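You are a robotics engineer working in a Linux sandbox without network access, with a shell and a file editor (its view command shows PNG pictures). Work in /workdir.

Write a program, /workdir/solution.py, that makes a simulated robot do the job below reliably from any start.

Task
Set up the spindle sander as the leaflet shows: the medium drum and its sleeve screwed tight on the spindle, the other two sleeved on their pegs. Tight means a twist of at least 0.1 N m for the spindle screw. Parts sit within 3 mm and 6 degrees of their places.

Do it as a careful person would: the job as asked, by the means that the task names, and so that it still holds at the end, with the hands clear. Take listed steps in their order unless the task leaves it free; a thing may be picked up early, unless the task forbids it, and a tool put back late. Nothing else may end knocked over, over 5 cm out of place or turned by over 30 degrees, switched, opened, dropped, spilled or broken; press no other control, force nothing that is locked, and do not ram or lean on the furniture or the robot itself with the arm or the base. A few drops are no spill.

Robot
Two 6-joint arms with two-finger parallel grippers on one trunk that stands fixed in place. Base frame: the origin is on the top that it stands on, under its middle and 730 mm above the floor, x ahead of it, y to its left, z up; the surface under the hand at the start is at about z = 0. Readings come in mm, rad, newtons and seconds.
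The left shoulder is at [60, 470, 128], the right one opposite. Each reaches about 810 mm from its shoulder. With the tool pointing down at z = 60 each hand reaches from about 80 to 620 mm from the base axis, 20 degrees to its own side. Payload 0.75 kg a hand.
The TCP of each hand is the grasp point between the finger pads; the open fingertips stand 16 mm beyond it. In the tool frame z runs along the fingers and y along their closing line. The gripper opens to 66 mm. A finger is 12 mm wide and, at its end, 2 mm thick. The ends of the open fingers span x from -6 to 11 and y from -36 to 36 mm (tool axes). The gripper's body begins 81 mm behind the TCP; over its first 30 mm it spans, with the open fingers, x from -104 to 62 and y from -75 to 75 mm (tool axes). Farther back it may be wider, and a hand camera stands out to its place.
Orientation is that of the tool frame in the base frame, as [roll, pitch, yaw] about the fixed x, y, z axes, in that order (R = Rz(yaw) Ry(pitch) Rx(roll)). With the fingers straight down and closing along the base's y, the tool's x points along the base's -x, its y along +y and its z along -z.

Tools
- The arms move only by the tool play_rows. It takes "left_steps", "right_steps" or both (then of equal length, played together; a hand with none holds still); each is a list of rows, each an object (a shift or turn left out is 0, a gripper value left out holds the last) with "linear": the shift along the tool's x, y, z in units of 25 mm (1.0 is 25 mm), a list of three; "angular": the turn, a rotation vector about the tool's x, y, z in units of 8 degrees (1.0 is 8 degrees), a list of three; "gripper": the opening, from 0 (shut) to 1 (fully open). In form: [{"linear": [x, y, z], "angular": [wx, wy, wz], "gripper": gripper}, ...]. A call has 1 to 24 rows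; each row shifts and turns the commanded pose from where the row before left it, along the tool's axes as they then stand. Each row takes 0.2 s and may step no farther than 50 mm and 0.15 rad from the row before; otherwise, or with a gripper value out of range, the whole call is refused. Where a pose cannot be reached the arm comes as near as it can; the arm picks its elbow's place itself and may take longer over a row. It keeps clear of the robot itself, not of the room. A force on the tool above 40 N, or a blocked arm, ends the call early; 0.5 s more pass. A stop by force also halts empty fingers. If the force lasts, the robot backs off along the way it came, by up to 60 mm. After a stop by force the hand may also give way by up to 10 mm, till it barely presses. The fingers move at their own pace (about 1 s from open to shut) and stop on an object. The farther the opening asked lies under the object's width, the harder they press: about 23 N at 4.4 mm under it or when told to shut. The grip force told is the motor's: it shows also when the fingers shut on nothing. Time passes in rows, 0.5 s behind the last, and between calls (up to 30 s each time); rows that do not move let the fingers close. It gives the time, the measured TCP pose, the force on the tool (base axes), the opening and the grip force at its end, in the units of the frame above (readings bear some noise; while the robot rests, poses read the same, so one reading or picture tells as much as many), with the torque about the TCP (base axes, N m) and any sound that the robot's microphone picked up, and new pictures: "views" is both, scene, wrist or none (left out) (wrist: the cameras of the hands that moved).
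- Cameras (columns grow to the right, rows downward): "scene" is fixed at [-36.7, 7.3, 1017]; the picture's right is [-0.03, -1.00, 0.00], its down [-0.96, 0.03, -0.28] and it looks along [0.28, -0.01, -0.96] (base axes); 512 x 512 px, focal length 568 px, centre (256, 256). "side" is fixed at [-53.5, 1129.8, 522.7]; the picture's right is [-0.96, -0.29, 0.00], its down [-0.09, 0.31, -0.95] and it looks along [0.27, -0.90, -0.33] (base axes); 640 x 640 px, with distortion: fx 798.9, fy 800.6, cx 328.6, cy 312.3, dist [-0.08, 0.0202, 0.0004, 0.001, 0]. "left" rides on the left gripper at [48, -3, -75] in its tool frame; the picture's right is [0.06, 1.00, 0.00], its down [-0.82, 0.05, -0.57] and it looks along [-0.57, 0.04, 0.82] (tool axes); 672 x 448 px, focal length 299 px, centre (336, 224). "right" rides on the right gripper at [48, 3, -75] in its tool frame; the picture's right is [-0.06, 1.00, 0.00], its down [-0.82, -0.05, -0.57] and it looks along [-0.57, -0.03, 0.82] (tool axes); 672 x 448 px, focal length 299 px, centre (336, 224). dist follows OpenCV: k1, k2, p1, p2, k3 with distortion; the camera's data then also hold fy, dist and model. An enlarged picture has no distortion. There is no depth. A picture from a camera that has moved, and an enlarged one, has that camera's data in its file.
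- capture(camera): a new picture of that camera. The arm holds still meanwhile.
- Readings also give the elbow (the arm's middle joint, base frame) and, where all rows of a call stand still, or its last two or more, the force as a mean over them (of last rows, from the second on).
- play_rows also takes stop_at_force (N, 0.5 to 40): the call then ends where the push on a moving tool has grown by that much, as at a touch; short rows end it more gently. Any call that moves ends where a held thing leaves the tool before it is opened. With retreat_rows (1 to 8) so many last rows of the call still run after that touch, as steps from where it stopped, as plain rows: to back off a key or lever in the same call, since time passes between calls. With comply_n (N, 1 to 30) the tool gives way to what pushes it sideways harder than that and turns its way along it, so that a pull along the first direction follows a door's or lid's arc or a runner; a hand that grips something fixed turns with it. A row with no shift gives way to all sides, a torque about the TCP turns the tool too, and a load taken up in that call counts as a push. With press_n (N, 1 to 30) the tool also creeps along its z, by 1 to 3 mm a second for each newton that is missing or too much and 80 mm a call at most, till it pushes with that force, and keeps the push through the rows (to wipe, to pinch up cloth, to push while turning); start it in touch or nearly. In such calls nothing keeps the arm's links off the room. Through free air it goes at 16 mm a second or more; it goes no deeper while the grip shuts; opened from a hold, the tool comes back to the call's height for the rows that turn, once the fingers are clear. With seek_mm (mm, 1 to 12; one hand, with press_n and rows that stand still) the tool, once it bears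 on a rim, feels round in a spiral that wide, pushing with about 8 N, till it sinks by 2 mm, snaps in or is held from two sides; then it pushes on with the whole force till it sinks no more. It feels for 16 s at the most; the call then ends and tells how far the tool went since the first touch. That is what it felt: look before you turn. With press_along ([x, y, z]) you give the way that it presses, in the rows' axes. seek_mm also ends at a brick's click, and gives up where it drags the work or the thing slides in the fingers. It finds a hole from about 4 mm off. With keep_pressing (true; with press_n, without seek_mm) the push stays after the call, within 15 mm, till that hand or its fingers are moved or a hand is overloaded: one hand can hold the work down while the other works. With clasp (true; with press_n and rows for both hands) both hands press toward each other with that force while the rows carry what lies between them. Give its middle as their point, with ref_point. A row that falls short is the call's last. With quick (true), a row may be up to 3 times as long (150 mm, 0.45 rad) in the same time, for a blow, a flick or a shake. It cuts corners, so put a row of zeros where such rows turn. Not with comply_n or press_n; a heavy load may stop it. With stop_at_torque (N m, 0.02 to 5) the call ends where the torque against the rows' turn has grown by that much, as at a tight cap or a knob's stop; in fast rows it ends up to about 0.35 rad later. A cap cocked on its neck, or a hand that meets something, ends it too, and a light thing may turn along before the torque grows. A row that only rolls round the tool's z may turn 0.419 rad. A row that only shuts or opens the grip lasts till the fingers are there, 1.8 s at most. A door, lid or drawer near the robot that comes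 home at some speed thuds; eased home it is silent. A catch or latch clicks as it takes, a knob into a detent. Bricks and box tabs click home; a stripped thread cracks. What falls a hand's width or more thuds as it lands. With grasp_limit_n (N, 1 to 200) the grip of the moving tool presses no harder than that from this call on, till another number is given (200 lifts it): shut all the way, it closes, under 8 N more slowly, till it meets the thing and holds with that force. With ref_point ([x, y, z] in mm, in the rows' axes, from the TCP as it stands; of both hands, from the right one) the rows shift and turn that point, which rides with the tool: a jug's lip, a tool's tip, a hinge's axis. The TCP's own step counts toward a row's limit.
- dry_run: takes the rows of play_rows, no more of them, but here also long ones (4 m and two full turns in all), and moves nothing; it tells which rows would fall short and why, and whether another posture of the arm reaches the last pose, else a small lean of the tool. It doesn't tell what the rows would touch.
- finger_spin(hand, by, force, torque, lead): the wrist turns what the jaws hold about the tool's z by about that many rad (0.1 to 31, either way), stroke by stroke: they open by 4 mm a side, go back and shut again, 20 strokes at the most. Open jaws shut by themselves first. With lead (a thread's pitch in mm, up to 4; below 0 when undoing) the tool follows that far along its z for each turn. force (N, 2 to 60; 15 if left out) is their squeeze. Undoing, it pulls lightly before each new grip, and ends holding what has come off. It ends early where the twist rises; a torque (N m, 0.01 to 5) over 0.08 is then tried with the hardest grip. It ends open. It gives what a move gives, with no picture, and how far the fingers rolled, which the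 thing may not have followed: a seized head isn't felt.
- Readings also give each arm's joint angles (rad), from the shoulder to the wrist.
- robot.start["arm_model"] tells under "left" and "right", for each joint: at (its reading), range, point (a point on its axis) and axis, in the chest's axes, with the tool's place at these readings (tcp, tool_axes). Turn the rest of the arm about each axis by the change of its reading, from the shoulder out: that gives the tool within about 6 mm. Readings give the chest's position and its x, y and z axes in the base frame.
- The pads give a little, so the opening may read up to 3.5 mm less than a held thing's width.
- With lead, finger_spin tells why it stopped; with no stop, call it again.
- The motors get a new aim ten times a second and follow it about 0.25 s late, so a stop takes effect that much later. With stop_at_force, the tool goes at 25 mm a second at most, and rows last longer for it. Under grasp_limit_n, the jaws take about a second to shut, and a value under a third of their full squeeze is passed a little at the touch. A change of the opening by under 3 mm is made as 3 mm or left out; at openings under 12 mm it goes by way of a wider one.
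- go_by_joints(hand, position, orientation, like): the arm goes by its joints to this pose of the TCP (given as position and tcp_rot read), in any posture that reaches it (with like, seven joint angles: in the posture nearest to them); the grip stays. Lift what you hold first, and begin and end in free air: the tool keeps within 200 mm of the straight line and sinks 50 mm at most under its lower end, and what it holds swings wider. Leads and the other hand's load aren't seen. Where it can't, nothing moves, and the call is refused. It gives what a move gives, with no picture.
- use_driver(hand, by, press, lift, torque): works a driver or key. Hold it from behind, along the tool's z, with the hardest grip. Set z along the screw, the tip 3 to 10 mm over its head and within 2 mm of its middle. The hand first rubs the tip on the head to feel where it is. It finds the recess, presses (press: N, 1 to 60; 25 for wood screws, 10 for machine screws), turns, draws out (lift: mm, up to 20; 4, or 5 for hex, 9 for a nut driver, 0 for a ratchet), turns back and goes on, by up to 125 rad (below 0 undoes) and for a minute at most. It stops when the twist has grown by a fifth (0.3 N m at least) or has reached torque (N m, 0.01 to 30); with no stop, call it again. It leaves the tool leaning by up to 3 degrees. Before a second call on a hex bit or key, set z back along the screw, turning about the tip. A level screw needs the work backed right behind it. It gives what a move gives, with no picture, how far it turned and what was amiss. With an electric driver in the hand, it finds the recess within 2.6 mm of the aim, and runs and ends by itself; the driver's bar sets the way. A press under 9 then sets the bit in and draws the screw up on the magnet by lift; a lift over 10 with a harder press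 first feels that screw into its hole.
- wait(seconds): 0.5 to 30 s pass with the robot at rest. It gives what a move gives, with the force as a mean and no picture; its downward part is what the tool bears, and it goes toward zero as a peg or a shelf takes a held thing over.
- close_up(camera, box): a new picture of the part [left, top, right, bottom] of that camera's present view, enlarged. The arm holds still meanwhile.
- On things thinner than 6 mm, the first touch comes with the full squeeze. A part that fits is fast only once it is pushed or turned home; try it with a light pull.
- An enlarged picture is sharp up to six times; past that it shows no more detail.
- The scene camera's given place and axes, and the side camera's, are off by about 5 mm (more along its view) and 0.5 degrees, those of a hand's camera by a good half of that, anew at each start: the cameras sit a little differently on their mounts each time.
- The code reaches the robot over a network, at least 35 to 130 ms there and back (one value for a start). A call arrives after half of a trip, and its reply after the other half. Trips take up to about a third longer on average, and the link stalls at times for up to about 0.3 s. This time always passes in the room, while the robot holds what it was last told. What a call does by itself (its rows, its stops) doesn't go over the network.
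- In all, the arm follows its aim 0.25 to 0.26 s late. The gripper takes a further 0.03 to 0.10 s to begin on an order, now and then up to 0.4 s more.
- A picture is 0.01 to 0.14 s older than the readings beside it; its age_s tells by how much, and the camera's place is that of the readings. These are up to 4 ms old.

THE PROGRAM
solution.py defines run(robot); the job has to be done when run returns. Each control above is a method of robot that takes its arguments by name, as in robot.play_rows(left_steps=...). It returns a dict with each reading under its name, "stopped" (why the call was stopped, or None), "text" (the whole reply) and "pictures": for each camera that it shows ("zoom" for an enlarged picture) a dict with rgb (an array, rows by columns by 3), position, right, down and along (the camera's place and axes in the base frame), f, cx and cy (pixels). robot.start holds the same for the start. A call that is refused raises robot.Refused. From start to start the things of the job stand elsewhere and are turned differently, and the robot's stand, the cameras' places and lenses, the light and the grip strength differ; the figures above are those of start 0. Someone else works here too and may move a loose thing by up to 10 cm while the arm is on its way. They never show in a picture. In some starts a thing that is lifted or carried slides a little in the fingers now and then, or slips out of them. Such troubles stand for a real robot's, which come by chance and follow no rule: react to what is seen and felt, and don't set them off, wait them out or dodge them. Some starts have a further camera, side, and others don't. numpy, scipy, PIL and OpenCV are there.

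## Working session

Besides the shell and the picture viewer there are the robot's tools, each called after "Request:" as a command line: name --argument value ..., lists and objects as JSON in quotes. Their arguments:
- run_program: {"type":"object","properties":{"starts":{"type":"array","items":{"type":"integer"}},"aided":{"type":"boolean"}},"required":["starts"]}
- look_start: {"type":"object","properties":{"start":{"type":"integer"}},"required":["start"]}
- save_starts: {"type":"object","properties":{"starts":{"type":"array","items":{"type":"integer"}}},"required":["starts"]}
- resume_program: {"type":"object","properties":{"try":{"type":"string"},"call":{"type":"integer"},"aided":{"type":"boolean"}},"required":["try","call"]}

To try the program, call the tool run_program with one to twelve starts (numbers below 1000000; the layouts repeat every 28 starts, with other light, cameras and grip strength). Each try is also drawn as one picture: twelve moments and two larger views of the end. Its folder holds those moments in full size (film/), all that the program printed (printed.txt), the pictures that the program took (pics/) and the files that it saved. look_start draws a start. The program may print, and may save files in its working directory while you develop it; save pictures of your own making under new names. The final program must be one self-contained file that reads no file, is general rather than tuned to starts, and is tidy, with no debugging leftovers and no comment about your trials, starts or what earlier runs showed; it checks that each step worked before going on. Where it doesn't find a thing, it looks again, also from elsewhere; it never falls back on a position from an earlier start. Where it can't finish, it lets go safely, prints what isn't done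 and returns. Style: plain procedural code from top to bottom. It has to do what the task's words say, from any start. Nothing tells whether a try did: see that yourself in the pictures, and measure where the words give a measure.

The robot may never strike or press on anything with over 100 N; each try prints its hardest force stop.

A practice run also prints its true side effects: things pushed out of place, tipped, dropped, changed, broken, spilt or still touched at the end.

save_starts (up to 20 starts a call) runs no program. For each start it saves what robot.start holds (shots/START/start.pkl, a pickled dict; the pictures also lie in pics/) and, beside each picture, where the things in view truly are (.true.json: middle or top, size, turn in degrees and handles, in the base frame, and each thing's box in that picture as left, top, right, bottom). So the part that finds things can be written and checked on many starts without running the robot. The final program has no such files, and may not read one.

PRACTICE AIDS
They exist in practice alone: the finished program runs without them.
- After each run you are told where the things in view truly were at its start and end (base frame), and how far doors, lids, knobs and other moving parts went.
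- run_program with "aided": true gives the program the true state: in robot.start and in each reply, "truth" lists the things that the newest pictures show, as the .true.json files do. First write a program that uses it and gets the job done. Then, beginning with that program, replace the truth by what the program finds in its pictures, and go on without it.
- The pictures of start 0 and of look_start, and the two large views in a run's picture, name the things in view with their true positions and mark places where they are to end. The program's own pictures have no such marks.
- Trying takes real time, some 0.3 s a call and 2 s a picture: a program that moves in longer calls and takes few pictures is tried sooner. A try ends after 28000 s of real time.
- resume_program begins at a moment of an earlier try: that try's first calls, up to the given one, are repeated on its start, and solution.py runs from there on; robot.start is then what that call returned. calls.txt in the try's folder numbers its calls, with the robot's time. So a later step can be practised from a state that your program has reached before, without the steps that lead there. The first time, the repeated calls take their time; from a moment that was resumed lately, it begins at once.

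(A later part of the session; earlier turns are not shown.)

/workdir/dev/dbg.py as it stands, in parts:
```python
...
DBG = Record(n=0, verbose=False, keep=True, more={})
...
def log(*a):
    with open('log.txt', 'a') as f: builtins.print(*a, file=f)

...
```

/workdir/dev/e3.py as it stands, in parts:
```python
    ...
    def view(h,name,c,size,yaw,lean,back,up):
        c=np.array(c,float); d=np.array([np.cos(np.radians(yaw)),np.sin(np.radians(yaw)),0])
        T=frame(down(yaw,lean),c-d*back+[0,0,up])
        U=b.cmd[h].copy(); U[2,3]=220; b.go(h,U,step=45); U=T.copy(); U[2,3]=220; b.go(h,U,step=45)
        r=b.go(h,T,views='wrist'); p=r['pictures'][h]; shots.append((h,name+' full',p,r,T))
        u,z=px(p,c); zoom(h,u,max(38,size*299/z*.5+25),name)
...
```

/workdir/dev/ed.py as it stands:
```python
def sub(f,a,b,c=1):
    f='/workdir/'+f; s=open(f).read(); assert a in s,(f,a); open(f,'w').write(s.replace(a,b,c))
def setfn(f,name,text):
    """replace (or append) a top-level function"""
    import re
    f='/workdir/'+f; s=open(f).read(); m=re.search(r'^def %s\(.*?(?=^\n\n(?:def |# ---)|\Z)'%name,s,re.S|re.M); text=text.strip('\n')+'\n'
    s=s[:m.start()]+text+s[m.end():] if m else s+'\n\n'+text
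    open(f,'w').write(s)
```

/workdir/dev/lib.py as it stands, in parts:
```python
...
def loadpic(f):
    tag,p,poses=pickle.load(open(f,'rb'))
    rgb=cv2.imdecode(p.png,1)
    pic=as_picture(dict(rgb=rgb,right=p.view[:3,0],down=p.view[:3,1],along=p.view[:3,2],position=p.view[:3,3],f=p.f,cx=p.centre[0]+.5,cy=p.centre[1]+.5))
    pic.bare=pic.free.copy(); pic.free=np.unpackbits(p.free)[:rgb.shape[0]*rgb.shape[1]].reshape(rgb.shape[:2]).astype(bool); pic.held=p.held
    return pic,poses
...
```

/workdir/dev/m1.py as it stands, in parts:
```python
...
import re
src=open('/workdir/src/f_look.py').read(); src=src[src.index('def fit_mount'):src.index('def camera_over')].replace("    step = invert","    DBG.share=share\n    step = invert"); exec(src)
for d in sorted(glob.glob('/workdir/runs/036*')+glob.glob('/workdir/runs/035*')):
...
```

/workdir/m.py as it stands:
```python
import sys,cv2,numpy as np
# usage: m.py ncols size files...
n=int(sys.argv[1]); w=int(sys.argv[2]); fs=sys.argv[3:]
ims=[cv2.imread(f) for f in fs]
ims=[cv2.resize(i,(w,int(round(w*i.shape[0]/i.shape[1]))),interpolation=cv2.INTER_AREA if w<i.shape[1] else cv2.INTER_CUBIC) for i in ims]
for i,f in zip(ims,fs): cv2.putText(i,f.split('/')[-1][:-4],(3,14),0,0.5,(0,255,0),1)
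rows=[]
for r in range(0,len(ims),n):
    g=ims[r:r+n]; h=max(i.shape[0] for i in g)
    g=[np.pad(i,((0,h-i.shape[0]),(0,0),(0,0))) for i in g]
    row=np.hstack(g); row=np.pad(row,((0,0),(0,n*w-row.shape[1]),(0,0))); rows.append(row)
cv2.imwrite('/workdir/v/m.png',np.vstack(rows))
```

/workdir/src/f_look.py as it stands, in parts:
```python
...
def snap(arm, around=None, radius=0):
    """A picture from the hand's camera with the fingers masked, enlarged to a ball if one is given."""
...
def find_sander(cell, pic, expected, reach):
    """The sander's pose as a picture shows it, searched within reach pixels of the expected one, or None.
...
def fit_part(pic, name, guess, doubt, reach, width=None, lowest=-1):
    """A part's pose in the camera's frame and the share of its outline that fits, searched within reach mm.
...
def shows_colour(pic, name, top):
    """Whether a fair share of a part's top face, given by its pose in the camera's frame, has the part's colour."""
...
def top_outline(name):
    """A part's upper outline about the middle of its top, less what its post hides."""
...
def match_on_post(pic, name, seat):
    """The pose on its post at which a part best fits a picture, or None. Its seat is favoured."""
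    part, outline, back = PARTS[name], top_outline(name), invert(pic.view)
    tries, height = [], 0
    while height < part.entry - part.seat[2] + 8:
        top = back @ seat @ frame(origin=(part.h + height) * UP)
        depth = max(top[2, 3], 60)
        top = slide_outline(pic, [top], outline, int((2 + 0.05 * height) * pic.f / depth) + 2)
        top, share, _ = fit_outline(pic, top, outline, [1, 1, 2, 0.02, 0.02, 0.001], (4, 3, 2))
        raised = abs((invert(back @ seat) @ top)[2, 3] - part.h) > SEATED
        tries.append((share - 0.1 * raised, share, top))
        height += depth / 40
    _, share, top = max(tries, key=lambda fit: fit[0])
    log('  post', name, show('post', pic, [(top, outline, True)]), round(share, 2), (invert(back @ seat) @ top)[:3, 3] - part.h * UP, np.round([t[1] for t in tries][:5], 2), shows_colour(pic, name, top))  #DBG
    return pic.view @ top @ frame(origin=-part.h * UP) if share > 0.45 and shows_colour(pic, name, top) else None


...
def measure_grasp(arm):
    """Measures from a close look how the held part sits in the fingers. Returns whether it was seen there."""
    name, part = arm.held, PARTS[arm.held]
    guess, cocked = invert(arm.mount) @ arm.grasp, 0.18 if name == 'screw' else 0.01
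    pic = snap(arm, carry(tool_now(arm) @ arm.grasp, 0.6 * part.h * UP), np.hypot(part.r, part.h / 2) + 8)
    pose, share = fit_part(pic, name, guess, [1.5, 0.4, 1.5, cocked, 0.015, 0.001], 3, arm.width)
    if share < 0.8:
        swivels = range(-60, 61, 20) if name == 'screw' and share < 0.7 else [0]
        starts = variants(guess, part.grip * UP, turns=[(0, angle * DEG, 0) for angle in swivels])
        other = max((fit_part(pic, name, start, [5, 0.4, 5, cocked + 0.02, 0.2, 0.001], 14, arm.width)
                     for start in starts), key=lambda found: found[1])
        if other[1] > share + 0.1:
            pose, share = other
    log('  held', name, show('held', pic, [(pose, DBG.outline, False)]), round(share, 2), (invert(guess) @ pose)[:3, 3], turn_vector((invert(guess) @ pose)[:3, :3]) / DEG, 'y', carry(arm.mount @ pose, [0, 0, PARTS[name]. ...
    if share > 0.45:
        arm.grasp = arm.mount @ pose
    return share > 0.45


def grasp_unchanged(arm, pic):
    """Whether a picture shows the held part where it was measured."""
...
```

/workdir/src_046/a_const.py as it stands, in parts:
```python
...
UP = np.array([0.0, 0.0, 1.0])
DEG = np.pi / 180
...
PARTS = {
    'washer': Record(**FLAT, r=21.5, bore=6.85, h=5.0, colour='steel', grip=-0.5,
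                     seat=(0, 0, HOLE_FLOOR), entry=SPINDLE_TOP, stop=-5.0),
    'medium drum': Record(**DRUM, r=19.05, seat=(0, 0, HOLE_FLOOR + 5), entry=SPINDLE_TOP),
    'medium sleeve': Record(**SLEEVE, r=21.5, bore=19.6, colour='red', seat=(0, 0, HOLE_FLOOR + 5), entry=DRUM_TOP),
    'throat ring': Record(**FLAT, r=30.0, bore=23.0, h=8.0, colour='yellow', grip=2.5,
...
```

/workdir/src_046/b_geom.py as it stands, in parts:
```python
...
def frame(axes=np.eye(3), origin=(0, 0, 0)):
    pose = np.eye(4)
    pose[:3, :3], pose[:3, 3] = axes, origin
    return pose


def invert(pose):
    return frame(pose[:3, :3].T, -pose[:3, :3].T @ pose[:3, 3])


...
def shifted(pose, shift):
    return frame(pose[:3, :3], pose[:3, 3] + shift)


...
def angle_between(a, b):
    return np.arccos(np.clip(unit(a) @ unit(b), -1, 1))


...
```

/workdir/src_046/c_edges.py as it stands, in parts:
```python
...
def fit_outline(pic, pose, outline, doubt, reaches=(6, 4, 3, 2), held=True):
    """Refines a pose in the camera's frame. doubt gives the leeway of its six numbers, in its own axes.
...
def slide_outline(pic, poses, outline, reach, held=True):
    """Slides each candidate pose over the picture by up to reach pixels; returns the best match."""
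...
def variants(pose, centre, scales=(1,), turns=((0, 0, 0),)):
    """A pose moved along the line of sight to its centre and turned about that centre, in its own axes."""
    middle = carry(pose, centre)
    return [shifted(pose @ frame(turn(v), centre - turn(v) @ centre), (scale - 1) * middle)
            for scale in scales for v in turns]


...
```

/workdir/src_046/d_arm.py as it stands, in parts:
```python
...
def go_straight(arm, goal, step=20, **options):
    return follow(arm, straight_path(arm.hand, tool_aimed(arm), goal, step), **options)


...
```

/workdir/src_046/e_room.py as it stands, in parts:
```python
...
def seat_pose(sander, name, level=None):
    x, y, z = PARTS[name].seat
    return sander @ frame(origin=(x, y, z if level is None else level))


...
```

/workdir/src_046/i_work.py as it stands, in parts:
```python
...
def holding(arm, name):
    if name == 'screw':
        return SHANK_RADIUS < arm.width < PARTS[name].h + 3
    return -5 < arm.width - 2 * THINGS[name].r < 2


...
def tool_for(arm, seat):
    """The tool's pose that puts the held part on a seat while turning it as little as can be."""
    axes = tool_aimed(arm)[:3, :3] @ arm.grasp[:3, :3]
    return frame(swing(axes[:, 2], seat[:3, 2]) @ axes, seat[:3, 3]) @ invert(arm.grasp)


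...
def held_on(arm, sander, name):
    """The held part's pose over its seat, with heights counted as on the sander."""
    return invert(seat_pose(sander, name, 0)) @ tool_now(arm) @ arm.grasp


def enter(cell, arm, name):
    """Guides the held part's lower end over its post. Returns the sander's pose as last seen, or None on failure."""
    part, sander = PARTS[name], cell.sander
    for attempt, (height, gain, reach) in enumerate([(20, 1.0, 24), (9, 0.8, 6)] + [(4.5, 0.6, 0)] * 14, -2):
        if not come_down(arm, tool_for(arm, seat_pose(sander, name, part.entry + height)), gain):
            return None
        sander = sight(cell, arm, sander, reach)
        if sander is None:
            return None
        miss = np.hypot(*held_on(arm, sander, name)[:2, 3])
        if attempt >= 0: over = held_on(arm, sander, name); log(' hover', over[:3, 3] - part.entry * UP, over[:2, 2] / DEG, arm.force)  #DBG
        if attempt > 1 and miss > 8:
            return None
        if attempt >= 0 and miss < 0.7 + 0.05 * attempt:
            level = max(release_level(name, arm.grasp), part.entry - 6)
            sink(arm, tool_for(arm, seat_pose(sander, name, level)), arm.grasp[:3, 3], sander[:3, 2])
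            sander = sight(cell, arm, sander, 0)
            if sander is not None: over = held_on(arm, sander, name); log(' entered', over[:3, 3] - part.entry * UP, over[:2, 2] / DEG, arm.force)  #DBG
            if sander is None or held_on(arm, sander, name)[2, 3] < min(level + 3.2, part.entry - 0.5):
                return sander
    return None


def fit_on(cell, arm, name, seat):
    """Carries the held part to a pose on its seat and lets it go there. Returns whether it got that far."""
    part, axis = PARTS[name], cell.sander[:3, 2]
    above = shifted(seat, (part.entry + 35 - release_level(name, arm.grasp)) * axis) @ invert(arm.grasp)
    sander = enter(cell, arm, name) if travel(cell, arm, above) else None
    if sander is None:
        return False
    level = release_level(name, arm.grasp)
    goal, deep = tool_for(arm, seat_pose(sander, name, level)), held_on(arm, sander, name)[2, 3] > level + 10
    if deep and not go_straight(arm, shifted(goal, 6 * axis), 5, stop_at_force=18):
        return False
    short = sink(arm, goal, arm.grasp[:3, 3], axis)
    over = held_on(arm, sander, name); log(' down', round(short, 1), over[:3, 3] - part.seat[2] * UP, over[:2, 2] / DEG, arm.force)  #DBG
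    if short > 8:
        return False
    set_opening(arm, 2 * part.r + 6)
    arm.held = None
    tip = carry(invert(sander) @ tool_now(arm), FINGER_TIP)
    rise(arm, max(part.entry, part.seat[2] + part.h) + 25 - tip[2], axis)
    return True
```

View /workdir/v/m.png

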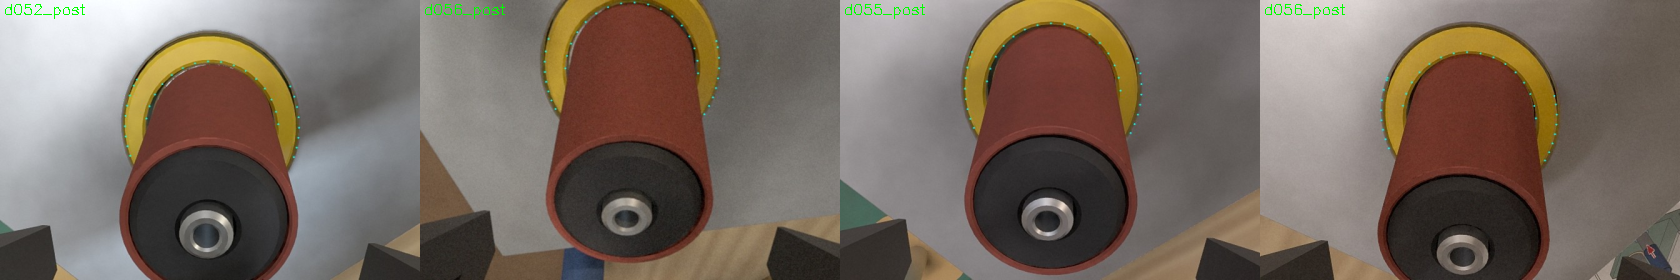

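```bash
cd /workdir && ./lgq 040_start126 "throat ring 1" "clamp disc" | cut -c1-125; echo; ./lgq 041_start132 "throat ring 2" "clamp disc"| cut -c1-125; cd runs; python3 /workdir/m.py 4 420 040_start120/d0{57,60}_*.jpg 040_start123/d0{61,64}_*.jpg; grep -h "^ down" 04[016]*/log.txt | wc -l; for f in 04[016]*/log.txt; do grep -B3 "post throat ring" $f | grep "^ down" | cut -c6-70; done | awk '{print}' | head -40 | paste - - 
```

```text
===== throat ring 1 337.5
plan throat ring 4.8 right 0 337.5 
  part throat ring 56 0.5 [342.26 -35.35  87.59] [-0.03 -1.22  6.27] [ 0.   -0.01  1.  ]
  over 57 [0.02 0.02 0.02]
===== throat ring 2 355.6
  post throat ring 59 1.0 [-0.46  0.24 -0.31] [1.   0.71 0.53 0.28 0.22] [-0.3  2.4  4.7  7.7 11.8]
dump throat ring call 229

===== throat ring 2 349.2
plan throat ring 7.6 left 15 349.2 
  part throat ring 57 0.31 [436.45  21.18  76.49] [ 2.47 -2.35 -4.29] [-0.   -0.01  1.  ]
  over 58 [0.02 0.01 0.01]
===== throat ring 3 351.2
  post throat ring 60 1.0 [-0.51  0.29 -0.33] [1.   0.97 0.62 0.28 0.16] [-0.3  3.3  4.2  7.1 12.2]
dump throat ring call 254
273
 1.3 [-0.44  1.51  7.3 ] [-0.09  0.32] [-1.   0.1  9.4]	 1.8 [ 1.25 -0.48  7.98] [0.03 0.97] [-0.2 -1.1  8.3]
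 0.7 [ 0.36 -0.67  6.07] [ 0.38 -0.2 ] [-0.9  0.5  7.5]	 1.9 [0.52 1.38 7.98] [-0.86 -0.26] [ 0.6 -0.5  7.9]
 1.8 [0.38 1.78 7.58] [-0.1  -0.27] [ 0.7 -1.3  7.7]	 2.6 [ 2.06 -0.57 11.62] [0.26 0.77] [-1.8  4.9  5.9]
 1.7 [0.18 0.51 6.87] [-0.61 -0.21] [-1.1  0.6 11.3]	 1.4 [-2.53  0.01  8.17] [0.55 0.21] [ 0.6 -1.5  8.1]
 1.5 [-0.03  1.77  8.52] [-0.8  -0.45] [ 0.6 -1.8  5.4]	 0.7 [-0.01  0.61  4.3 ] [0.04 0.18] [-1.6  0.6  8.1]
 1.2 [ 0.73 -0.37  8.08] [-0.16  0.  ] [-1.2 -2.   9.1]	 0.5 [-0.53  0.56  6.94] [-0.1   0.24] [ 0.  -1.6  6.6]
 2.5 [-0.71  0.13  9.53] [ 0.85 -0.81] [-1.8  3.6  6.5]	 0.5 [1.43 0.38 7.82] [0.03 0.55] [-0.6  2.7  3.7]
 1.4 [-1.38  0.8   8.57] [ 0.54 -0.89] [ 0.4 -1.1 10.8]	 -0.0 [-0.81  3.14  5.79] [-0.14 -0.22] [-0.1 -2.5  7.6]
 1.9 [0.03 0.82 9.33] [-1.07 -0.23] [-0.3 -3.8  9.8]	 1.6 [ 0.01 -1.59  8.54] [0.9  0.35] [-1.9  2.7  7.3]
 0.9 [0.27 2.56 8.14] [-0.6  -0.01] [-2.   3.5  8.5]	 2.3 [-0.94 -1.79  9.42] [ 1.09 -0.36] [-1.1  1.8  7.3]
 1.6 [ 0.3  -0.86  5.74] [ 0.11 -0.61] [ 0.2 -0.8  9.6]	 0.3 [-1.15  0.61  7.96] [0.15 0.23] [-0.7 -1.1  7.6]
 0.8 [-0.22  0.5   6.98] [0.01 0.28] [-0.7 -0.9  7.2]	 1.8 [ 1.31 -0.99  8.74] [0.39 1.36] [-1.4 -1.6  7. ]
 1.7 [ 0.67 -0.94  6.81] [-0.11 -0.31] [-1.2  0.8  8. ]	 0.5 [0.38 0.98 5.3 ] [-0.25  0.01] [-0.2 -0.9  8.1]
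 0.4 [-0.74  1.22  7.45] [-0.41 -0.24] [-0.2 -0.9  1.3]	 1.0 [-1.49  2.02  5.87] [-0.06 -0.61] [ 0.7 -2.   8.5]
```

View /workdir/v/m.png

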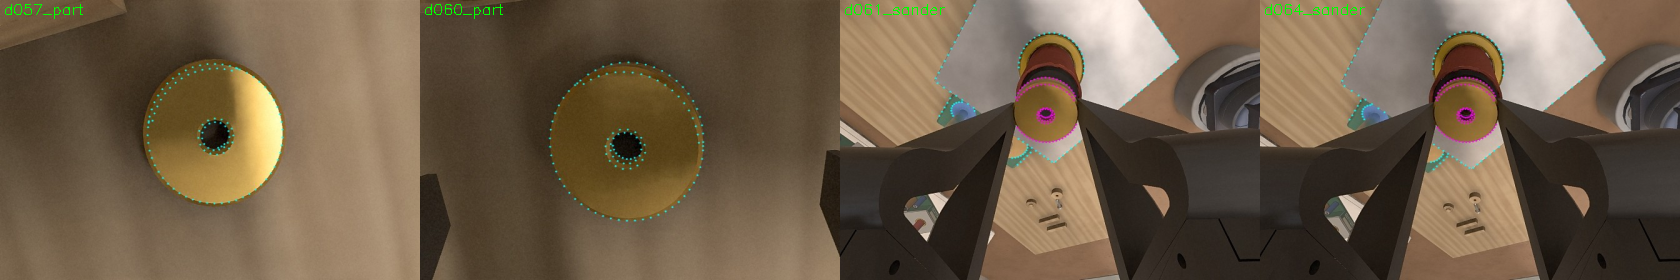

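```bash
cd /workdir && cat > dev/t25.py <<'E'
exec(open('/workdir/dev/lib.py').read())
r='runs/046_start146'; name='large sleeve'; part=PARTS[name]
sp,poses=loadpic(r+'/d150.pkl'); seat=seat_pose(sp.view@poses[0],name); pic=loadpic(r+'/d151.pkl')[0]; o=top_outline(name)
print(pic.f,(invert(seat)@pic.view)[:3,3])
for h in range(44,66,3):
    top=invert(pic.view)@seat@frame(origin=(part.h+h)*UP)
    for mm in (4.7,10):
        t=slide_outline(pic,[top],o,int(mm*pic.f/max(top[2,3],60))+2); t,s,n=fit_outline(pic,t,o,[1,1,2,.02,.02,.001],(4,3,2))
        print(h,round(top[2,3]),mm,round(s,2),(invert(seat)@pic.view@t)[:3,3]-part.h*UP,end=' | ')
    print()
E
python3 dev/t25.py
```

```text
468.6 [ -4.75  -9.64 169.95]
44 57 4.7 0.32 [ 0.81  3.14 44.01] | 44 57 10 0.35 [ 7.9   1.41 43.52] | 
47 54 4.7 0.28 [ 1.03  3.84 46.98] | 47 54 10 0.48 [ 6.93  4.73 46.86] | 
50 51 4.7 0.28 [ 1.37  4.75 50.01] | 50 51 10 0.24 [ 3.43  6.56 50.12] | 
53 48 4.7 0.24 [ 1.01  3.47 53.04] | 53 48 10 0.36 [ 2.79  4.08 52.84] | 
56 45 4.7 0.26 [ 1.93  3.08 56.02] | 56 45 10 0.4 [ 2.45  3.37 56.11] | 
59 42 4.7 0.33 [ 3.29  1.49 58.81] | 59 42 10 0.33 [ 3.29  1.49 58.81] | 
62 39 4.7 0.3 [ 1.6  -1.59 61.73] | 62 39 10 0.43 [-0.76  5.04 62.59] | 
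65 36 4.7 0.0 [ 0.  0. 65.] | 65 36 10 0.0 [ 0.  0. 65.] | 
```

```bash
cd /workdir && cat > /tmp/e.py <<'E'
exec(open('/workdir/dev/ed.py').read())
sub('src/f_look.py',"""    return pic.view @ top @ frame(origin=-part.h * UP) if share > 0.45 and shows_colour(pic, name, top) else None
""","""    clear = share > (0.45 if name == 'washer' else 0.55) and shows_colour(pic, name, top)
    return pic.view @ top @ frame(origin=-part.h * UP) if clear else None
""")
sub('src/f_look.py',"""        starts = variants(guess, part.grip * UP, turns=[(0, angle * DEG, 0) for angle in swivels])
""","""        starts = variants(guess, part.grip * UP, turns=[(0, angle * DEG, 0) for angle in swivels])
        starts += [guess @ frame(origin=slide * UP) for slide in (-7, -4, -2, 2, 4) if part.h > 30]
""")
setfn('src/f_look.py','top_unmoved','''
def top_unmoved(arm, pic):
    """Whether a picture shows the held sleeve's top where it was measured. Its drum hides its lower end."""
    known = invert(arm.mount) @ arm.grasp
    pose, share = fit_part(pic, arm.held, known, [1.5, 0.4, 1.5, 0.005, 0.005, 0.001], 3, arm.width, 20)
    log('  top', round(share, 2), (invert(known) @ pose)[:3, 3])  #DBG
    return share > 0.5 and np.linalg.norm((pose - known)[:3, 3]) < 1.8
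''')
setfn('src/i_work.py','sight','''
def sight(cell, arm, sander, reach, entered=False):
    """The sander's pose from a new picture; None if that is unclear or the held part has turned or gone."""
    pic, axis = snap(arm), arm.grasp[:3, 2]
    if not holding(arm, arm.held):
        return None
    if entered and arm.held.endswith('sleeve'):
        known = top_unmoved(arm, pic)
    else:
        known = grasp_unchanged(arm, pic) or measure_grasp(arm)
    if not known or angle_between(axis, arm.grasp[:3, 2]) > 8 * DEG:
        return None
    pic.held = arm.held, invert(arm.mount) @ arm.grasp
    return find_sander(cell, pic, sander, reach)
''')
sub('src/i_work.py',"            sander = sight(cell, arm, sander, 0)\n","            sander = sight(cell, arm, sander, 0, entered=True)\n")
sub('src/i_work.py',"""    goal, deep = tool_for(arm, seat_pose(sander, name, level)), held_on(arm, sander, name)[2, 3] > level + 10
    if deep and not go_straight(arm, shifted(goal, 6 * axis), 5, stop_at_force=18):
        return False
""","""    goal, free = tool_for(arm, seat_pose(sander, name, level)), arm.force @ axis
    if held_on(arm, sander, name)[2, 3] > level + 10:
        if not go_straight(arm, shifted(goal, 6 * axis), 5, stop_at_force=18) or arm.force @ axis > free + 6.5:
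            log('JAM', free, arm.force)  #DBG
            return False
""")
E
python3 /tmp/e.py; ./lgq 046_start144 "screw 0" "" | cut -c1-130 | head -70
```

```text
===== screw 0 1122.7
plan screw 3.9 left -50 1122.7 
  part screw 117 0.9 [504.29 223.12  18.52] [1.63 0.14 1.88] [-0.54  0.83  0.16] [0.9  0.89]
  part screw 118 0.85 [502.18 223.38  17.03] [-7.06  1.39  0.38] [-0.54  0.82  0.17] [0.84 0.85]
  part screw 119 0.78 [502.63 223.15  17.32] [ 0.45 -0.23  0.29] [-0.54  0.83  0.16] [0.78 0.78]
  at grasp [-0.23  1.19 -0.27] [-0.3 -0.8  3. ] 1156.7
  width -1.2 21.0
  held screw 120 0.88 [-11.84   0.69   0.17] [ 1.37 24.41 -0.24] y 0.17
  held screw 121 0.86 [-0.    0.29  0.49] [ 0.7  -0.04  0.  ] y 0.19
put down screw [256.95 165.96  14.87] [-0.99  0.    0.15] 2.8861484167478295
===== screw 1 1187.1
plan screw 3.7 left -50 1187.1 
  part screw 122 0.84 [248.02 170.77  14.99] [ 1.48  1.06 -1.65] [-0.99  0.03  0.15] [0.81 0.84]
  part screw 123 0.81 [246.39 169.46  16.25] [-0.15 -0.25 -0.4 ] [-0.99  0.03  0.16] [0.81 0.81]
  part screw 124 0.84 [245.74 169.12  16.61] [-0.65 -0.34  0.36] [-0.99  0.03  0.16] [0.84 0.83]
  at grasp [-1.65  0.62 -0.8 ] [-2.8  0.1  7.5] 1207.6
  width -1.2 21.2
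  held screw 125 0.82 [ 1.05 -0.72  0.03] [-2.08  0.42  0.  ] y 0.06
DROP screw 4.5 1226.9
===== screw 2 1233.1
  scores screw [ 21. 195.  -7. 167. 100.] [  20.  199.   -8.  164. -100.] [ 18. 139.   9.  82.  15.]
  post screw 128 0.37 [-0.51 -0.25  2.86] [0.34 0.37 0.34 0.29 0.22] [-0.3  2.9  5.9  9.2 12.6]
  not on post True
plan screw 4.4 left -50 1259.5 
  part screw 129 0.57 [193.71  -4.62 157.04] [ -1.25   2.3  -10.35] [-0.03  0.    1.  ] [0.57]
  over 130 [0.19 0.18 0.13]
===== screw 3 1275.8
  scores screw [ 25. 145.  13.  83.  15.] [ 15. 135.  48.  82.  15.] [ 13. 140. -84.  83.  12.]
plan screw 5.3 left -50 1291.9 
  part screw 131 0.51 [ 312.85 -541.23    4.96] [  6.95 -17.93   0.32] [-0.42  0.9   0.15] [0.51 0.48]
  over 132 [0.38 0.13 0.1 ]
plan screw 10.7 right -50 1310.5 
  part screw 133 0.2 [ 318.06 -533.78    9.88] [ 9.69 10.67  5.24] [-0.01  0.99  0.14] [0.22 0.2 ]
  over 134 [ 0.  0. -0.]
===== screw 4 1331.5
  scores screw [ 22. 139.  15.  82.  15.] [  18.  155.  -15.   86. -100.] [ 13. 176.  23.  83.  17.]
plan screw 4.6 left -50 1349.6 
  part screw 135 0.19 [150.97  10.54  84.64] [11.69 -4.4   2.14] [0.01 0.99 0.15] [0.17 0.19]
  over 136 [0.18 0.16 0.09]
===== screw 5 1368.2
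  scores screw [ 15. 135.  48.  82.  15.] [ 13. 140. -84.  83.  12.] [  13.  199.   -9.  164. -100.]
  post screw 138 0.29 [-0.04 -0.77 -0.11] [0.29 0.32 0.36 0.36 0.27] [-0.1  3.1  5.8  8.5 12.5]
  not on post True
  search 139 [201. -13.  80.] [0.05 0.05 0.04]
  search 140 [350.  14.  14.] [0.06 0.04 0.04]
  search 141 [ 225. -136.   11.] [0.16 0.15 0.05]
  search 142 [180. 110.   9.] [0.04 0.03 0.02]
  search 143 [ 75. -36.   7.] [0.3  0.16 0.12]
plan screw 3.8 left -50 1485.4 
  part screw 144 0.0 [383.3  355.11  19.07] [-8.71 -2.1   2.43] [-0.09 -0.99  0.15] [0. 0.]
  over 145 [ 0.07  0.07 -0.  ]
===== screw 6 1503.2
  scores screw [ 13. 180.  22.  84.  17.] [ 13. 159. -17.  83.  17.] [ 13. 136. -72.  83.  15.]
  post screw 147 0.37 [-0.43 -0.06  2.69] [0.25 0.37 0.31 0.32 0.25] [-0.1  2.7  5.6  8.3 12.5]
  not on post True
  search 148 [201. -13.  80.] [0.06 0.05 0.03]
  search 149 [350.  14.  14.] [0.06 0.05 0.05]
  search 150 [ 225. -136.   11.] [0.23 0.07 0.06]
plan screw 19.7 left 12 1580.5 [ -0.86  -0.49   0.15 255.75 231.89  14.87]
  part screw 151 0.34 [152.72  -6.01  86.91] [-9.02  9.2   3.73] [ 0.79 -0.6   0.16] [0.35 0.34]
  over 152 [0.28 0.12 0.12]
plan screw 13.3 left -105 1603.7 [ -0.86  -0.49   0.15 296.   271.63  14.87]
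  part screw 153 0.24 [171.27   8.13  73.99] [ -6.1  -13.44  -9.59] [ 0.81 -0.57  0.14] [0.24 0.24]
  over 154 [0.15 0.1  0.09]
===== screw 7 1629.5
  scores screw [ 18. 157. -15.  83.  17.] [  17.  154.  -16.   86. -100.] [ 15. 135.  48.  82.  15.]
  post screw 156 0.31 [ 0.33 -0.71 -0.38] [0.31 0.22 0.37 0.2  0.19] [-0.4  2.7  5.8  8.3 12.6]
  not on post True
  search 157 [201. -13.  80.] [0.15 0.06 0.03]
  search 158 [350.  14.  14.] [0.05 0.05 0.04]
```

```bash
cd /workdir/runs/046_start144 && python3 /workdir/m.py 3 480 d128_post.jpg d129_part.jpg d130_over.jpg d139_search.jpg d131_part.jpg d132_over.jpg; cd /workdir; cat src/g_survey.py
```

```text
# ---------------------------------------------------------------- mapping the bench with the scene camera

def bench_picture(robot, whole):
    """The work area in one sharp picture, joined from enlarged tiles of the scene camera's view."""
    side, back = len(whole.free), invert(whole.view)
    area = project(whole, carry(back, corners_of(slab(frame(origin=BENCH_MIDDLE), WORK_HALF, 0, 90))))
    low, high = np.clip(area.min(0), 0, side), np.clip(area.max(0), 0, side)
    counts = np.ceil((high - low) / (TILE * whole.f / carry(back, BENCH_MIDDLE)[2]) - 0.2).astype(int)
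    step = int(min(np.ceil(((high - low) / counts).max()), side // counts.max()))
    origin = np.clip(np.round((low + high - step * counts) / 2), 0, side - step * counts).astype(int)
    hull, tiles = cv2.convexHull(area.astype(np.float32)), {}
    for column, row in np.ndindex(*counts):
        corner = origin + step * np.array([column, row])
        if cv2.pointPolygonTest(hull, (corner + step / 2).tolist(), True) > -0.4 * step:
            reply = robot.close_up(camera='scene', box=np.r_[corner, corner + step].tolist())
            tiles[column, row] = reply['pictures']['zoom']
    (column, row), first = next(iter(tiles.items()))
    size = len(first['rgb'])
    rgb, taken = np.zeros((counts[1] * size, counts[0] * size, 3), np.uint8), np.zeros(counts[::-1], bool)
    for (i, j), tile in tiles.items():
        rgb[j * size:(j + 1) * size, i * size:(i + 1) * size], taken[j, i] = tile['rgb'], True
    pic = as_picture(dict(first, rgb=rgb, cx=first['cx'] + column * size, cy=first['cy'] + row * size))
    pic.free &= cv2.erode(np.kron(taken, np.ones((size, size), np.uint8)), np.ones((9, 9), np.uint8)) > 0
    return pic


def from_above(pic, middle, half, grain):
    """A picture as taken from the same place looking straight down: half mm round a point, grain mm a pixel."""
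    eye, axes = pic.view[:3, 3], np.array([[0, -1, 0], [-1, 0, 0], [0, 0, -1.0]])
    size = (2 * np.broadcast_to(half, 2)[::-1] / grain).astype(int)
    f, centre = (eye[2] - middle[2]) / grain, (size - 1) / 2 - ((middle - eye) @ axes)[:2] / grain
    rays = np.dstack([(np.stack(np.meshgrid(*map(np.arange, size)), -1) - centre) / f, np.ones(size[::-1])])
    pixels = np.clip(project(pic, rays @ axes.T @ pic.view[:3, :3]), -9, 9999).astype(np.float32)
    coarser = grain * pic.f / np.linalg.norm(middle - eye)
    image = sample(cv2.GaussianBlur(pic.image, (0, 0), 0.45 * coarser) if coarser > 1.6 else pic.image, pixels)
    free = cv2.erode(cv2.remap(pic.free.view(np.uint8), pixels, None, cv2.INTER_NEAREST), np.ones((5, 5)), borderValue=0)
    view = Record(image=image, f=f, centre=centre, view=frame(axes, eye), free=free > 0, held=None, maps=None)
    view.rgb = np.clip(image, 0, 255).astype(np.uint8)  #DBG
    return view


def silhouette(pic, points):
    """Which pixels the hull of these points covers."""
    mask = np.zeros(pic.free.shape, np.uint8)
    pixels = np.clip(project(pic, carry(invert(pic.view), points)), -9999, 9999)
    return cv2.fillConvexPoly(mask, cv2.convexHull(pixels.round().astype(np.int32)), 1) > 0


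def within(pic, points):
    """A picture in which only what lies in front of the hull of these points counts."""
    return Record(**{**vars(pic), 'free': pic.free & silhouette(pic, points), 'maps': None})


def corners_of(solid, margin=0):
    """Points whose hull is a box or cylinder, grown by a margin."""
    pose, half, is_round = solid
    plan = circle_edges([0, 0, 0], 1, 20)[:, :2] if is_round else [(-1, -1), (-1, 1), (1, -1), (1, 1)]
    return carry(pose, np.array([(x, y, z) for x, y in plan for z in (-1, 1)]) * (half + margin))


def tints(pic, grain):
    """Brightness, redness and yellowness of each pixel against its surroundings, as logarithms."""
    logs = np.log(pic.image + 3) @ TINT
    weight = pic.free.astype(np.float32)
    for _ in range(2):
        around = [cv2.blur(cv2.blur(layer, (int(90 / grain),) * 2), (int(90 / grain),) * 2)
                  for layer in (logs * weight[..., None], weight)]
        found = logs - around[0] / (around[1][..., None] + 1e-4)
        weight = pic.free / (1 + np.square(found / np.float32([0.3, 0.1, 0.1])).sum(2) ** 2)
    return found


def peaks(pic, strength, spread, count):
    """Directions from the camera to the clearest blobs of a map that are some pixels wide."""
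    smooth = cv2.GaussianBlur(strength * pic.free, (0, 0), spread)
    smooth -= cv2.blur(smooth, (2 * int(3 * spread) + 1,) * 2)
    tops = (smooth == cv2.dilate(smooth, np.ones((2 * int(spread) + 3,) * 2))) & (smooth > 0.1 * smooth.max())
    pixels = np.argwhere(tops)[np.argsort(-smooth[tops])[:count], ::-1]
    return np.c_[(pixels - pic.centre) / pic.f, np.ones(len(pixels))] @ pic.view[:3, :3].T


def at_level(pic, ray, level):
    return pic.view[:3, 3] + ray * (level - pic.view[2, 3]) / ray[2]


def match(pic, guesses, outline, reach, doubt):
    """The pose in the base frame that fits best, starting from the guesses, and its share of the outline."""
    pose = slide_outline(pic, [invert(pic.view) @ guess for guess in guesses], outline, reach)
    pose, share, _ = fit_outline(pic, pose, outline, doubt)
    return pic.view @ pose, share


def spot_sander(cell, pic):
    """The sander's pose, searched all over a picture, or None."""
    def outline(eye):
        return sander_edges(eye, cell.fitted)

    top, square = from_above(pic, BENCH_MIDDLE + SANDER_LEVEL * UP, WORK_HALF, 4), rectangle_edges(0, [82.5, 82.5], 8)
    found = [(None, 0.55)]
    for x, y in np.ndindex(2, 5):
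        guesses = [invert(top.view) @ frame(about_z(a * DEG), (230 + 200 * x, 200 * y - 400, SANDER_LEVEL))
                   for a in range(0, 90, 5)]
        place = (top.view @ slide_outline(top, guesses, lambda eye: square, 28))[:3, 3]
        guesses = [frame(about_z(a * DEG), place) for a in range(0, 360, 4)]
        found.append(match(from_above(pic, place, 230, 1.6), guesses, outline, 8, [9, 9, 12, 0.04, 0.04, 0.05]))
    pose = max(found, key=lambda choice: choice[1])[0]
    log('sander', np.sort([s for _, s in found])[::-1][:3])  #DBG
    if pose is None:
        return None
    pose = match(from_above(pic, pose[:3, 3], 230, 0.7), [pose], outline, 2, [4, 4, 10, 0.04, 0.04, 0.02])[0]
    return frame(pose[:3, :3], at_level(pic, pose[:3, 3] - pic.view[:3, 3], SANDER_LEVEL))


def spot_board(cell, pic):
    """The poses of the board and of the leaflet behind it. The leaflet's is None if it does not show."""
    top = from_above(pic, BENCH_MIDDLE + BOARD_TOP * UP, np.add(WORK_HALF, 60), 2)
    mask_solids(top, sander_solids(cell))
    guesses = [frame(about_z(a * DEG), BENCH_MIDDLE + BOARD_TOP * UP) for a in np.arange(-12, 12.1, 0.75)]
    board, share = match(top, guesses, board_edges, 80, [9, 9, 9, 0.006, 0.006, 0.02])
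    log('board', round(share, 2))  #DBG
    if share < 0.45:
        return None, None
    board = frame(about_z(np.arctan2(board[1, 0], board[0, 0])), at_level(pic, board[:3, 3] - pic.view[:3, 3], BOARD_TOP))
    guesses = [board @ frame(about_z(a * DEG), (LEAFLET_FOOT, y, -BOARD_TOP))
               for a in range(-10, 11) for y in range(-240, 241, 40)]
    leaflet, share = match(top, guesses, leaflet_edges, 16, [9, 9, 4, 0.006, 0.02, 0.02])
    log('leaflet', round(share, 2))  #DBG
    return board, leaflet if share > 0.5 else None


def mask_solids(pic, solids, margin=3):
    for solid in solids:
        corners = corners_of(solid, margin)
        pic.free &= ~silhouette(pic, np.minimum(corners, [np.inf, np.inf, min(pic.view[2, 3] - 20, 280)]))


def floor_under(cell, name, place):
    """The level of what a part would rest on at a place, and the headings in which the board's edge falls off there."""
    local = carry(invert(cell.board), place)[:2]
    if name in STANDS and name != 'screw' and np.linalg.norm(local - STANDS[name][:2]) < 20:
        return BOARD_TOP + STANDS[name][2], []
    outward = [cell.board[:2, axis] * np.sign(local[axis])
               for axis in np.flatnonzero(np.abs(np.abs(local) - BOARD_HALF) < PARTS[name].r)]
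    return BOARD_TOP * (np.abs(local) < BOARD_HALF).all(), [np.arctan2(y, x) for x, y in outward]


def resting(name, place, floor, heading=0.0, tilt=0.0):
    """A part's pose with its middle over a place, its axis tilted toward a heading, touching the floor."""
    axes = about_z(heading) @ about_y(tilt)
    pose = frame(axes, place - axes[:, 2] * THINGS[name].h / 2)
    return shifted(pose, (floor - foot_level(name, pose)) * UP)


def stances(pic, name, ray, floor, slopes=()):
    """The ways in which a part could rest on a line of sight, in groups of like ones, each with how usual it is.

    slopes are the headings toward which it may lean off the board's edge.
    """
    if name == 'screw':
        groups = [(1, [(floor, h, SCREW_TILT) for h in HEADINGS]), (0.7, [(floor, 0, 0)]), (0.7, [(floor, 0, np.pi)])]
    elif PARTS[name].h > 30:
        groups = [(1, [(floor, 0, 0)]), (1, [(floor, h * DEG, np.pi / 2) for h in range(0, 180, 10)]),
                  (0.7, [(floor, h, tilt * DEG) for h in HEADINGS[::3] for tilt in (6, 13)])]
    else:
        groups = [(1, [(floor, 0, 0)]), *((1, [(0, h, tilt * DEG) for tilt in (20, 30, 40, 50)]) for h in slopes),
                  (0.7, [(floor, h, tilt * DEG) for h in HEADINGS[::2] for tilt in (12, 25, 40, 60)])]
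    groups = [(usual, [resting(name, np.zeros(3), *stance) for stance in group]) for usual, group in groups]
    return [(usual, [shifted(pose, at_level(pic, ray, middle_of(name, pose)[2]) * [1, 1, 0]) for pose in group])
            for usual, group in groups]


def likeness_of(name, tint):
    usual, spread = np.float32(COLOURS[PARTS[name].colour])
    return np.exp(-0.5 * np.square((tint - usual) / spread).sum(2))


def body_of(pic, name, pose, margin=0):
    """Which pixels a part covers when it is grown by a margin."""
    part = PARTS[name]
    screw = [(SHANK_RADIUS, 0, SHANK_LENGTH), (part.r, SHANK_LENGTH, part.h)]
    return np.any([silhouette(pic, corners_of(cylinder(pose, *piece), margin))
                   for piece in (screw if name == 'screw' else [(part.r, 0, part.h)])], 0)


def colour_fit(pic, likeness, name, pose):
    """How much of its colour there is on a part's outline, and how much just outside it."""
    part = PARTS[name]
    inner, whole, outer = (body_of(pic, name, pose, margin) for margin in (0, 1.5, 6))
    inner &= ~np.all([silhouette(pic, corners_of(cylinder(pose, part.bore, z, z))) for z in (0, part.h)], 0)
    return [likeness[area & pic.free].sum() / (area.sum() + 1) for area in (inner, outer & ~whole)]


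def slide_body(pic, name, guesses, reach):
    """Slides each guess over a view from above by up to reach pixels.

    Returns the pose at which colour best tells the part's body from its surroundings, and how well from 0 to 1.
    """
    logs, (first, second) = np.log(pic.image + 3), np.triu_indices(4)
    logs = np.dstack([np.ones_like(logs[..., 0]), logs - logs.mean((0, 1))])
    layers = np.moveaxis(logs[..., first] * logs[..., second] * pic.free[..., None], 2, 0).copy()
    best = guesses[0], 0.0
    for pose in guesses:
        body, around = (np.float32(body_of(pic, name, pose, margin)[reach:-reach, reach:-reach]) for margin in (0, 5))
        inside, sums = (np.dstack([cv2.matchTemplate(layer, area, cv2.TM_CCORR) for layer in group]).astype(float)
                        for area, group in ((body, layers[:4]), (around, layers)))
        moments = np.zeros((*inside.shape, 4))
        moments[..., first, second] = moments[..., second, first] = sums
        weights = np.linalg.solve(moments + np.diag([1, *[COLOUR_NOISE ** 2 * around.sum()] * 3]), inside[..., None])
        explained = (inside * weights[..., 0]).sum(2) - inside[..., 0] ** 2 / (sums[..., 0] + 1)
        share = explained / (body.sum() * (1 - body.sum() / around.sum()) + 1) * sums[..., 0] / around.sum()
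        if share.max() > best[1]:
            shift = np.subtract(np.unravel_index(share.argmax(), share.shape), reach)[::-1]
            grain = (pic.view[2, 3] - middle_of(name, pose)[2]) / pic.f
            best = shifted(pose, pic.view[:3, :2] @ shift * grain), share.max()
    return best


def match_stances(pic, name, groups, hiding, by_body):
    """For each group of stances how well it fits and the best pose, told by the part's body or by its outline.

    The hiding solids are left out of the picture.
    """
    part, middle, found = PARTS[name], middle_of(name, groups[0][1][0]), []
    size = (30, 0.8 if by_body else 0.35) if name == 'screw' else (part.h / 2 + part.r + 40, 0.6)
    near = from_above(pic, middle, *size)
    mask_solids(near, hiding)
    for usual, guesses in groups:
        if by_body:
            pose, share = slide_body(near, name, guesses, 12)
            found.append((usual * (share - 0.2) / 0.6, pose))
            continue
        doubt = UPRIGHT_DOUBT if len(guesses) == 1 else LYING_DOUBT if usual == 1 else LEANING_DOUBT
        pose, share = match(near, guesses, lambda eye: part_edges(name, eye), 36 if part.h > 30 else 24, doubt)
        body = body_of(near, name, pose)
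        found.append((usual * share * min(1.5 * (body & near.free).sum() / (body.sum() + 1), 1), pose))
    return found


def spot_on_bench(cell, pic, names):
    """Poses in which the named parts may lie on the bench or the board, as (score, name, pose)."""
    top = from_above(pic, BENCH_MIDDLE + 30 * UP, np.add(WORK_HALF, 90), 1.2)
    hiding = sander_solids(cell) + fixed_solids(cell)
    hiding.append(cylinder(cell.board @ frame(origin=(*STANDS['screw'][:2], 0)), STAND_RADIUS, 0, STANDS['screw'][2]))
    mask_solids(top, hiding)
    top.free &= silhouette(top, corners_of(slab(frame(origin=cell.board[:3, 3] * [0, 1, 0] + BENCH_MIDDLE), BENCH_HALF, 0, 0)))
    tint, found = tints(top, 1.2), []
    for name in names:
        likeness = likeness_of(name, tint)
        for ray in peaks(top, likeness, 0.6 * PARTS[name].r + 1, 26 if name == 'screw' else 6):
            groups = stances(top, name, ray, *floor_under(cell, name, at_level(top, ray, BOARD_TOP + 5)))
            for share, pose in match_stances(pic, name, groups, hiding, name == 'screw'):
                inner, outer = colour_fit(top, likeness, name, pose)
                found.append((share * max(inner - outer, 0) ** 0.5, name, pose))
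    DBG.top = top  #DBG
    return found


def spot_on_sander(cell, pic, name):
    """Poses in which a part may have fallen onto the sander's table, plate or posts, as (score, name, pose)."""
    part, pic = PARTS[name], Record(**{**vars(pic), 'view': invert(cell.sander) @ pic.view})
    table, plate, *posts = sander_solids(Record(sander=np.eye(4), fitted=cell.fitted))
    top = from_above(pic, np.array([45.0, 0, 0]), (190, 130), 0.8)
    table_top = corners_of(slab(np.eye(4), np.subtract(TABLE_HALF, 2.5), 0, 0))
    bare, around = within(top, table_top), within(top, np.vstack([corners_of(table, 10), corners_of(plate, 10)]))
    mask_solids(bare, [*posts, cylinder(np.eye(4), HOLE_RADIUS, 0, 0)])
    mask_solids(around, [*posts, table] if part.colour == 'steel' else posts)
    if not bare.free.any():
        return []
    logs = np.log(top.image + 3) @ TINT
    tint = logs - np.median(logs[bare.free], axis=0) + np.float32(COLOURS['steel'][0])
    tint[..., 0] = np.clip(tint[..., 0] + 0.4, -1, 0.4)
    likeness, found = likeness_of(name, tint), []
    places = [(ray, 0, posts) if (np.abs(at_level(top, ray, 4)[:2]) < np.add(TABLE_HALF, 3)).all() else
              (ray, PLATE_TOP, [*posts, table]) for ray in peaks(around, likeness, part.r, 6)]
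    places += [(np.r_[part.seat[:2], part.entry - drop + part.h / 2] - pic.view[:3, 3], part.entry - drop, [])
               for drop in (0, 10, 20) if drop < part.r]
    for ray, floor, hiding in places:
        for share, pose in match_stances(pic, name, stances(top, name, ray, floor), hiding, name == 'screw'):
            inner, outer = colour_fit(top, likeness, name, pose)
            found.append((share * max(inner * (inner - outer), 0) ** 0.5, pose))
            DBG.more[id(pose)] = share, inner, outer  #DBG
    for ray in peaks(bare, edge_maps(bare).max(0)[1:-1, 1:-1], part.r, 5):
        matches = match_stances(within(pic, table_top), name, stances(top, name, ray, 0), posts, False)
        found += [(share - 0.2, pose) for share, pose in matches]
    DBG.info = [DBG.more.get(id(p), (s, 0, 0)) for s, p in found]; DBG.more.clear()  #DBG
    return [(score, name, cell.sander @ pose) for score, pose in found]


def covers(name, pose, point):
    """Whether a point lies within a part or just beyond its ends."""
    x, y, z = carry(invert(pose), point)
    return np.hypot(x, y) < PARTS[name].r and -10 < z < PARTS[name].h + 10


def spot_parts(cell, pic, names, least=0.18, sought=None):
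    """The poses of those of the named parts that a picture shows with at least that score.

    The sought part is looked for on top of the sander as well.
    """
    choices = spot_on_bench(cell, pic, names) + (spot_on_sander(cell, pic, sought) if sought else [])
    choices = [(score * 0.6 ** sum(np.linalg.norm(middle_of(name, pose) - place) < 20 for place in cell.misses[name]),
                name, pose) for score, name, pose in choices]
    DBG.choices = choices  #DBG
    found = {}
    for score, name, pose in sorted(choices, key=lambda choice: -choice[0]):
        taken = any(covers(other, known, middle_of(name, pose)) for other, known in found.items())
        if score > least and name not in found and not taken:
            found[name] = pose
    return found


def spot_driver(cell, pic):
    """The pose in which the driver lies on the bench or the sander or, if it does not, its pose in its block."""
    top, middle = from_above(pic, BENCH_MIDDLE + 30 * UP, np.add(WORK_HALF, 90), 1.2), DRIVER.grip * UP
    found = [(cell.stand @ frame(origin=middle), 0.55)]
    for ray in peaks(top, likeness_of('small sleeve', tints(top, 1.2)), 16, 4):
        on_table = (np.abs(carry(invert(cell.sander), at_level(top, ray, SANDER_LEVEL + DRIVER.r))[:2]) < TABLE_HALF).all()
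        place = at_level(top, ray, DRIVER.r + (SANDER_LEVEL if on_table else floor_under(cell, 'screw', at_level(top, ray, 30))[0]))
        guesses = [frame(about_z(heading * DEG) @ about_y(-np.pi / 2), place) for heading in range(0, 360, 4)]
        found.append(match(from_above(pic, place, 240, 1.0), guesses, handle_outline(0, False), 30, [3, 9, 9, 0.05, 0.1, 0.02]))
    log('driver', np.round([s for _, s in found], 2), *[p[:3, 3].round() for p, _ in found])  #DBG
    return max(found, key=lambda choice: choice[1])[0] @ frame(origin=-middle)


def loose_names(cell):
    return [name for name in PARTS if name not in cell.fitted and all(arm.held != name for arm in cell.arms)]


def survey(cell, sought=None):
    """Parks the arms and maps the bench anew. Returns whether the sander and the board are known."""
    for arm in cell.arms:
        park(cell, arm)
    pic = bench_picture(cell.robot, cell.camera)
    savepic(pic, 'bench%d.pkl' % DBG.t)  #DBG
    pic.view = shifted(pic.view, cell.scene_shift)
    for arm in cell.arms:
        pic.free &= ~silhouette(pic, carry(tool_now(arm), 1.15 * hand_shape(FULL_OPENING)[:, :3]))
    sander, marks = spot_sander(cell, pic), [[0, 0, 0], [PLATE_END, 0, 0]]
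    if sander is not None and (not cell.mapped or np.abs(carry(sander - cell.sander, marks)[:, :2]).max() > 10):
        log('sander at', sander[:3, 3], sander[:2, 2] / DEG)  #DBG
        cell.sander = sander
        if not cell.mapped:
            board, cell.leaflet = spot_board(cell, pic)
            if board is None:
                return False
            cell.board, cell.stand, cell.driver, cell.mapped = board, stand_on(board), stand_on(board), True
        cell.sander = shifted(sander, -sander_gap(cell.board, sander) * UP)
    if sought == 'driver':
        cell.driver, sought = spot_driver(cell, pic), None
    if cell.mapped:
        cell.parts = spot_parts(cell, pic, loose_names(cell), sought=sought)
        if sought: log('  scores', sought, *[np.r_[c[0] * 100, middle_of(sought, c[2]), c[2][2, 2] * 100].round() for c in sorted([c for c in DBG.choices if c[1] == sought], key=lambda c: -c[0])[:3]])  #DBG
        log('survey', DBG.t, *['%s %s' % (n, np.r_[middle_of(n, p), p[2, 2] * 100].round()) for n, p in cell.parts.items()])  #DBG
    return cell.mapped
```

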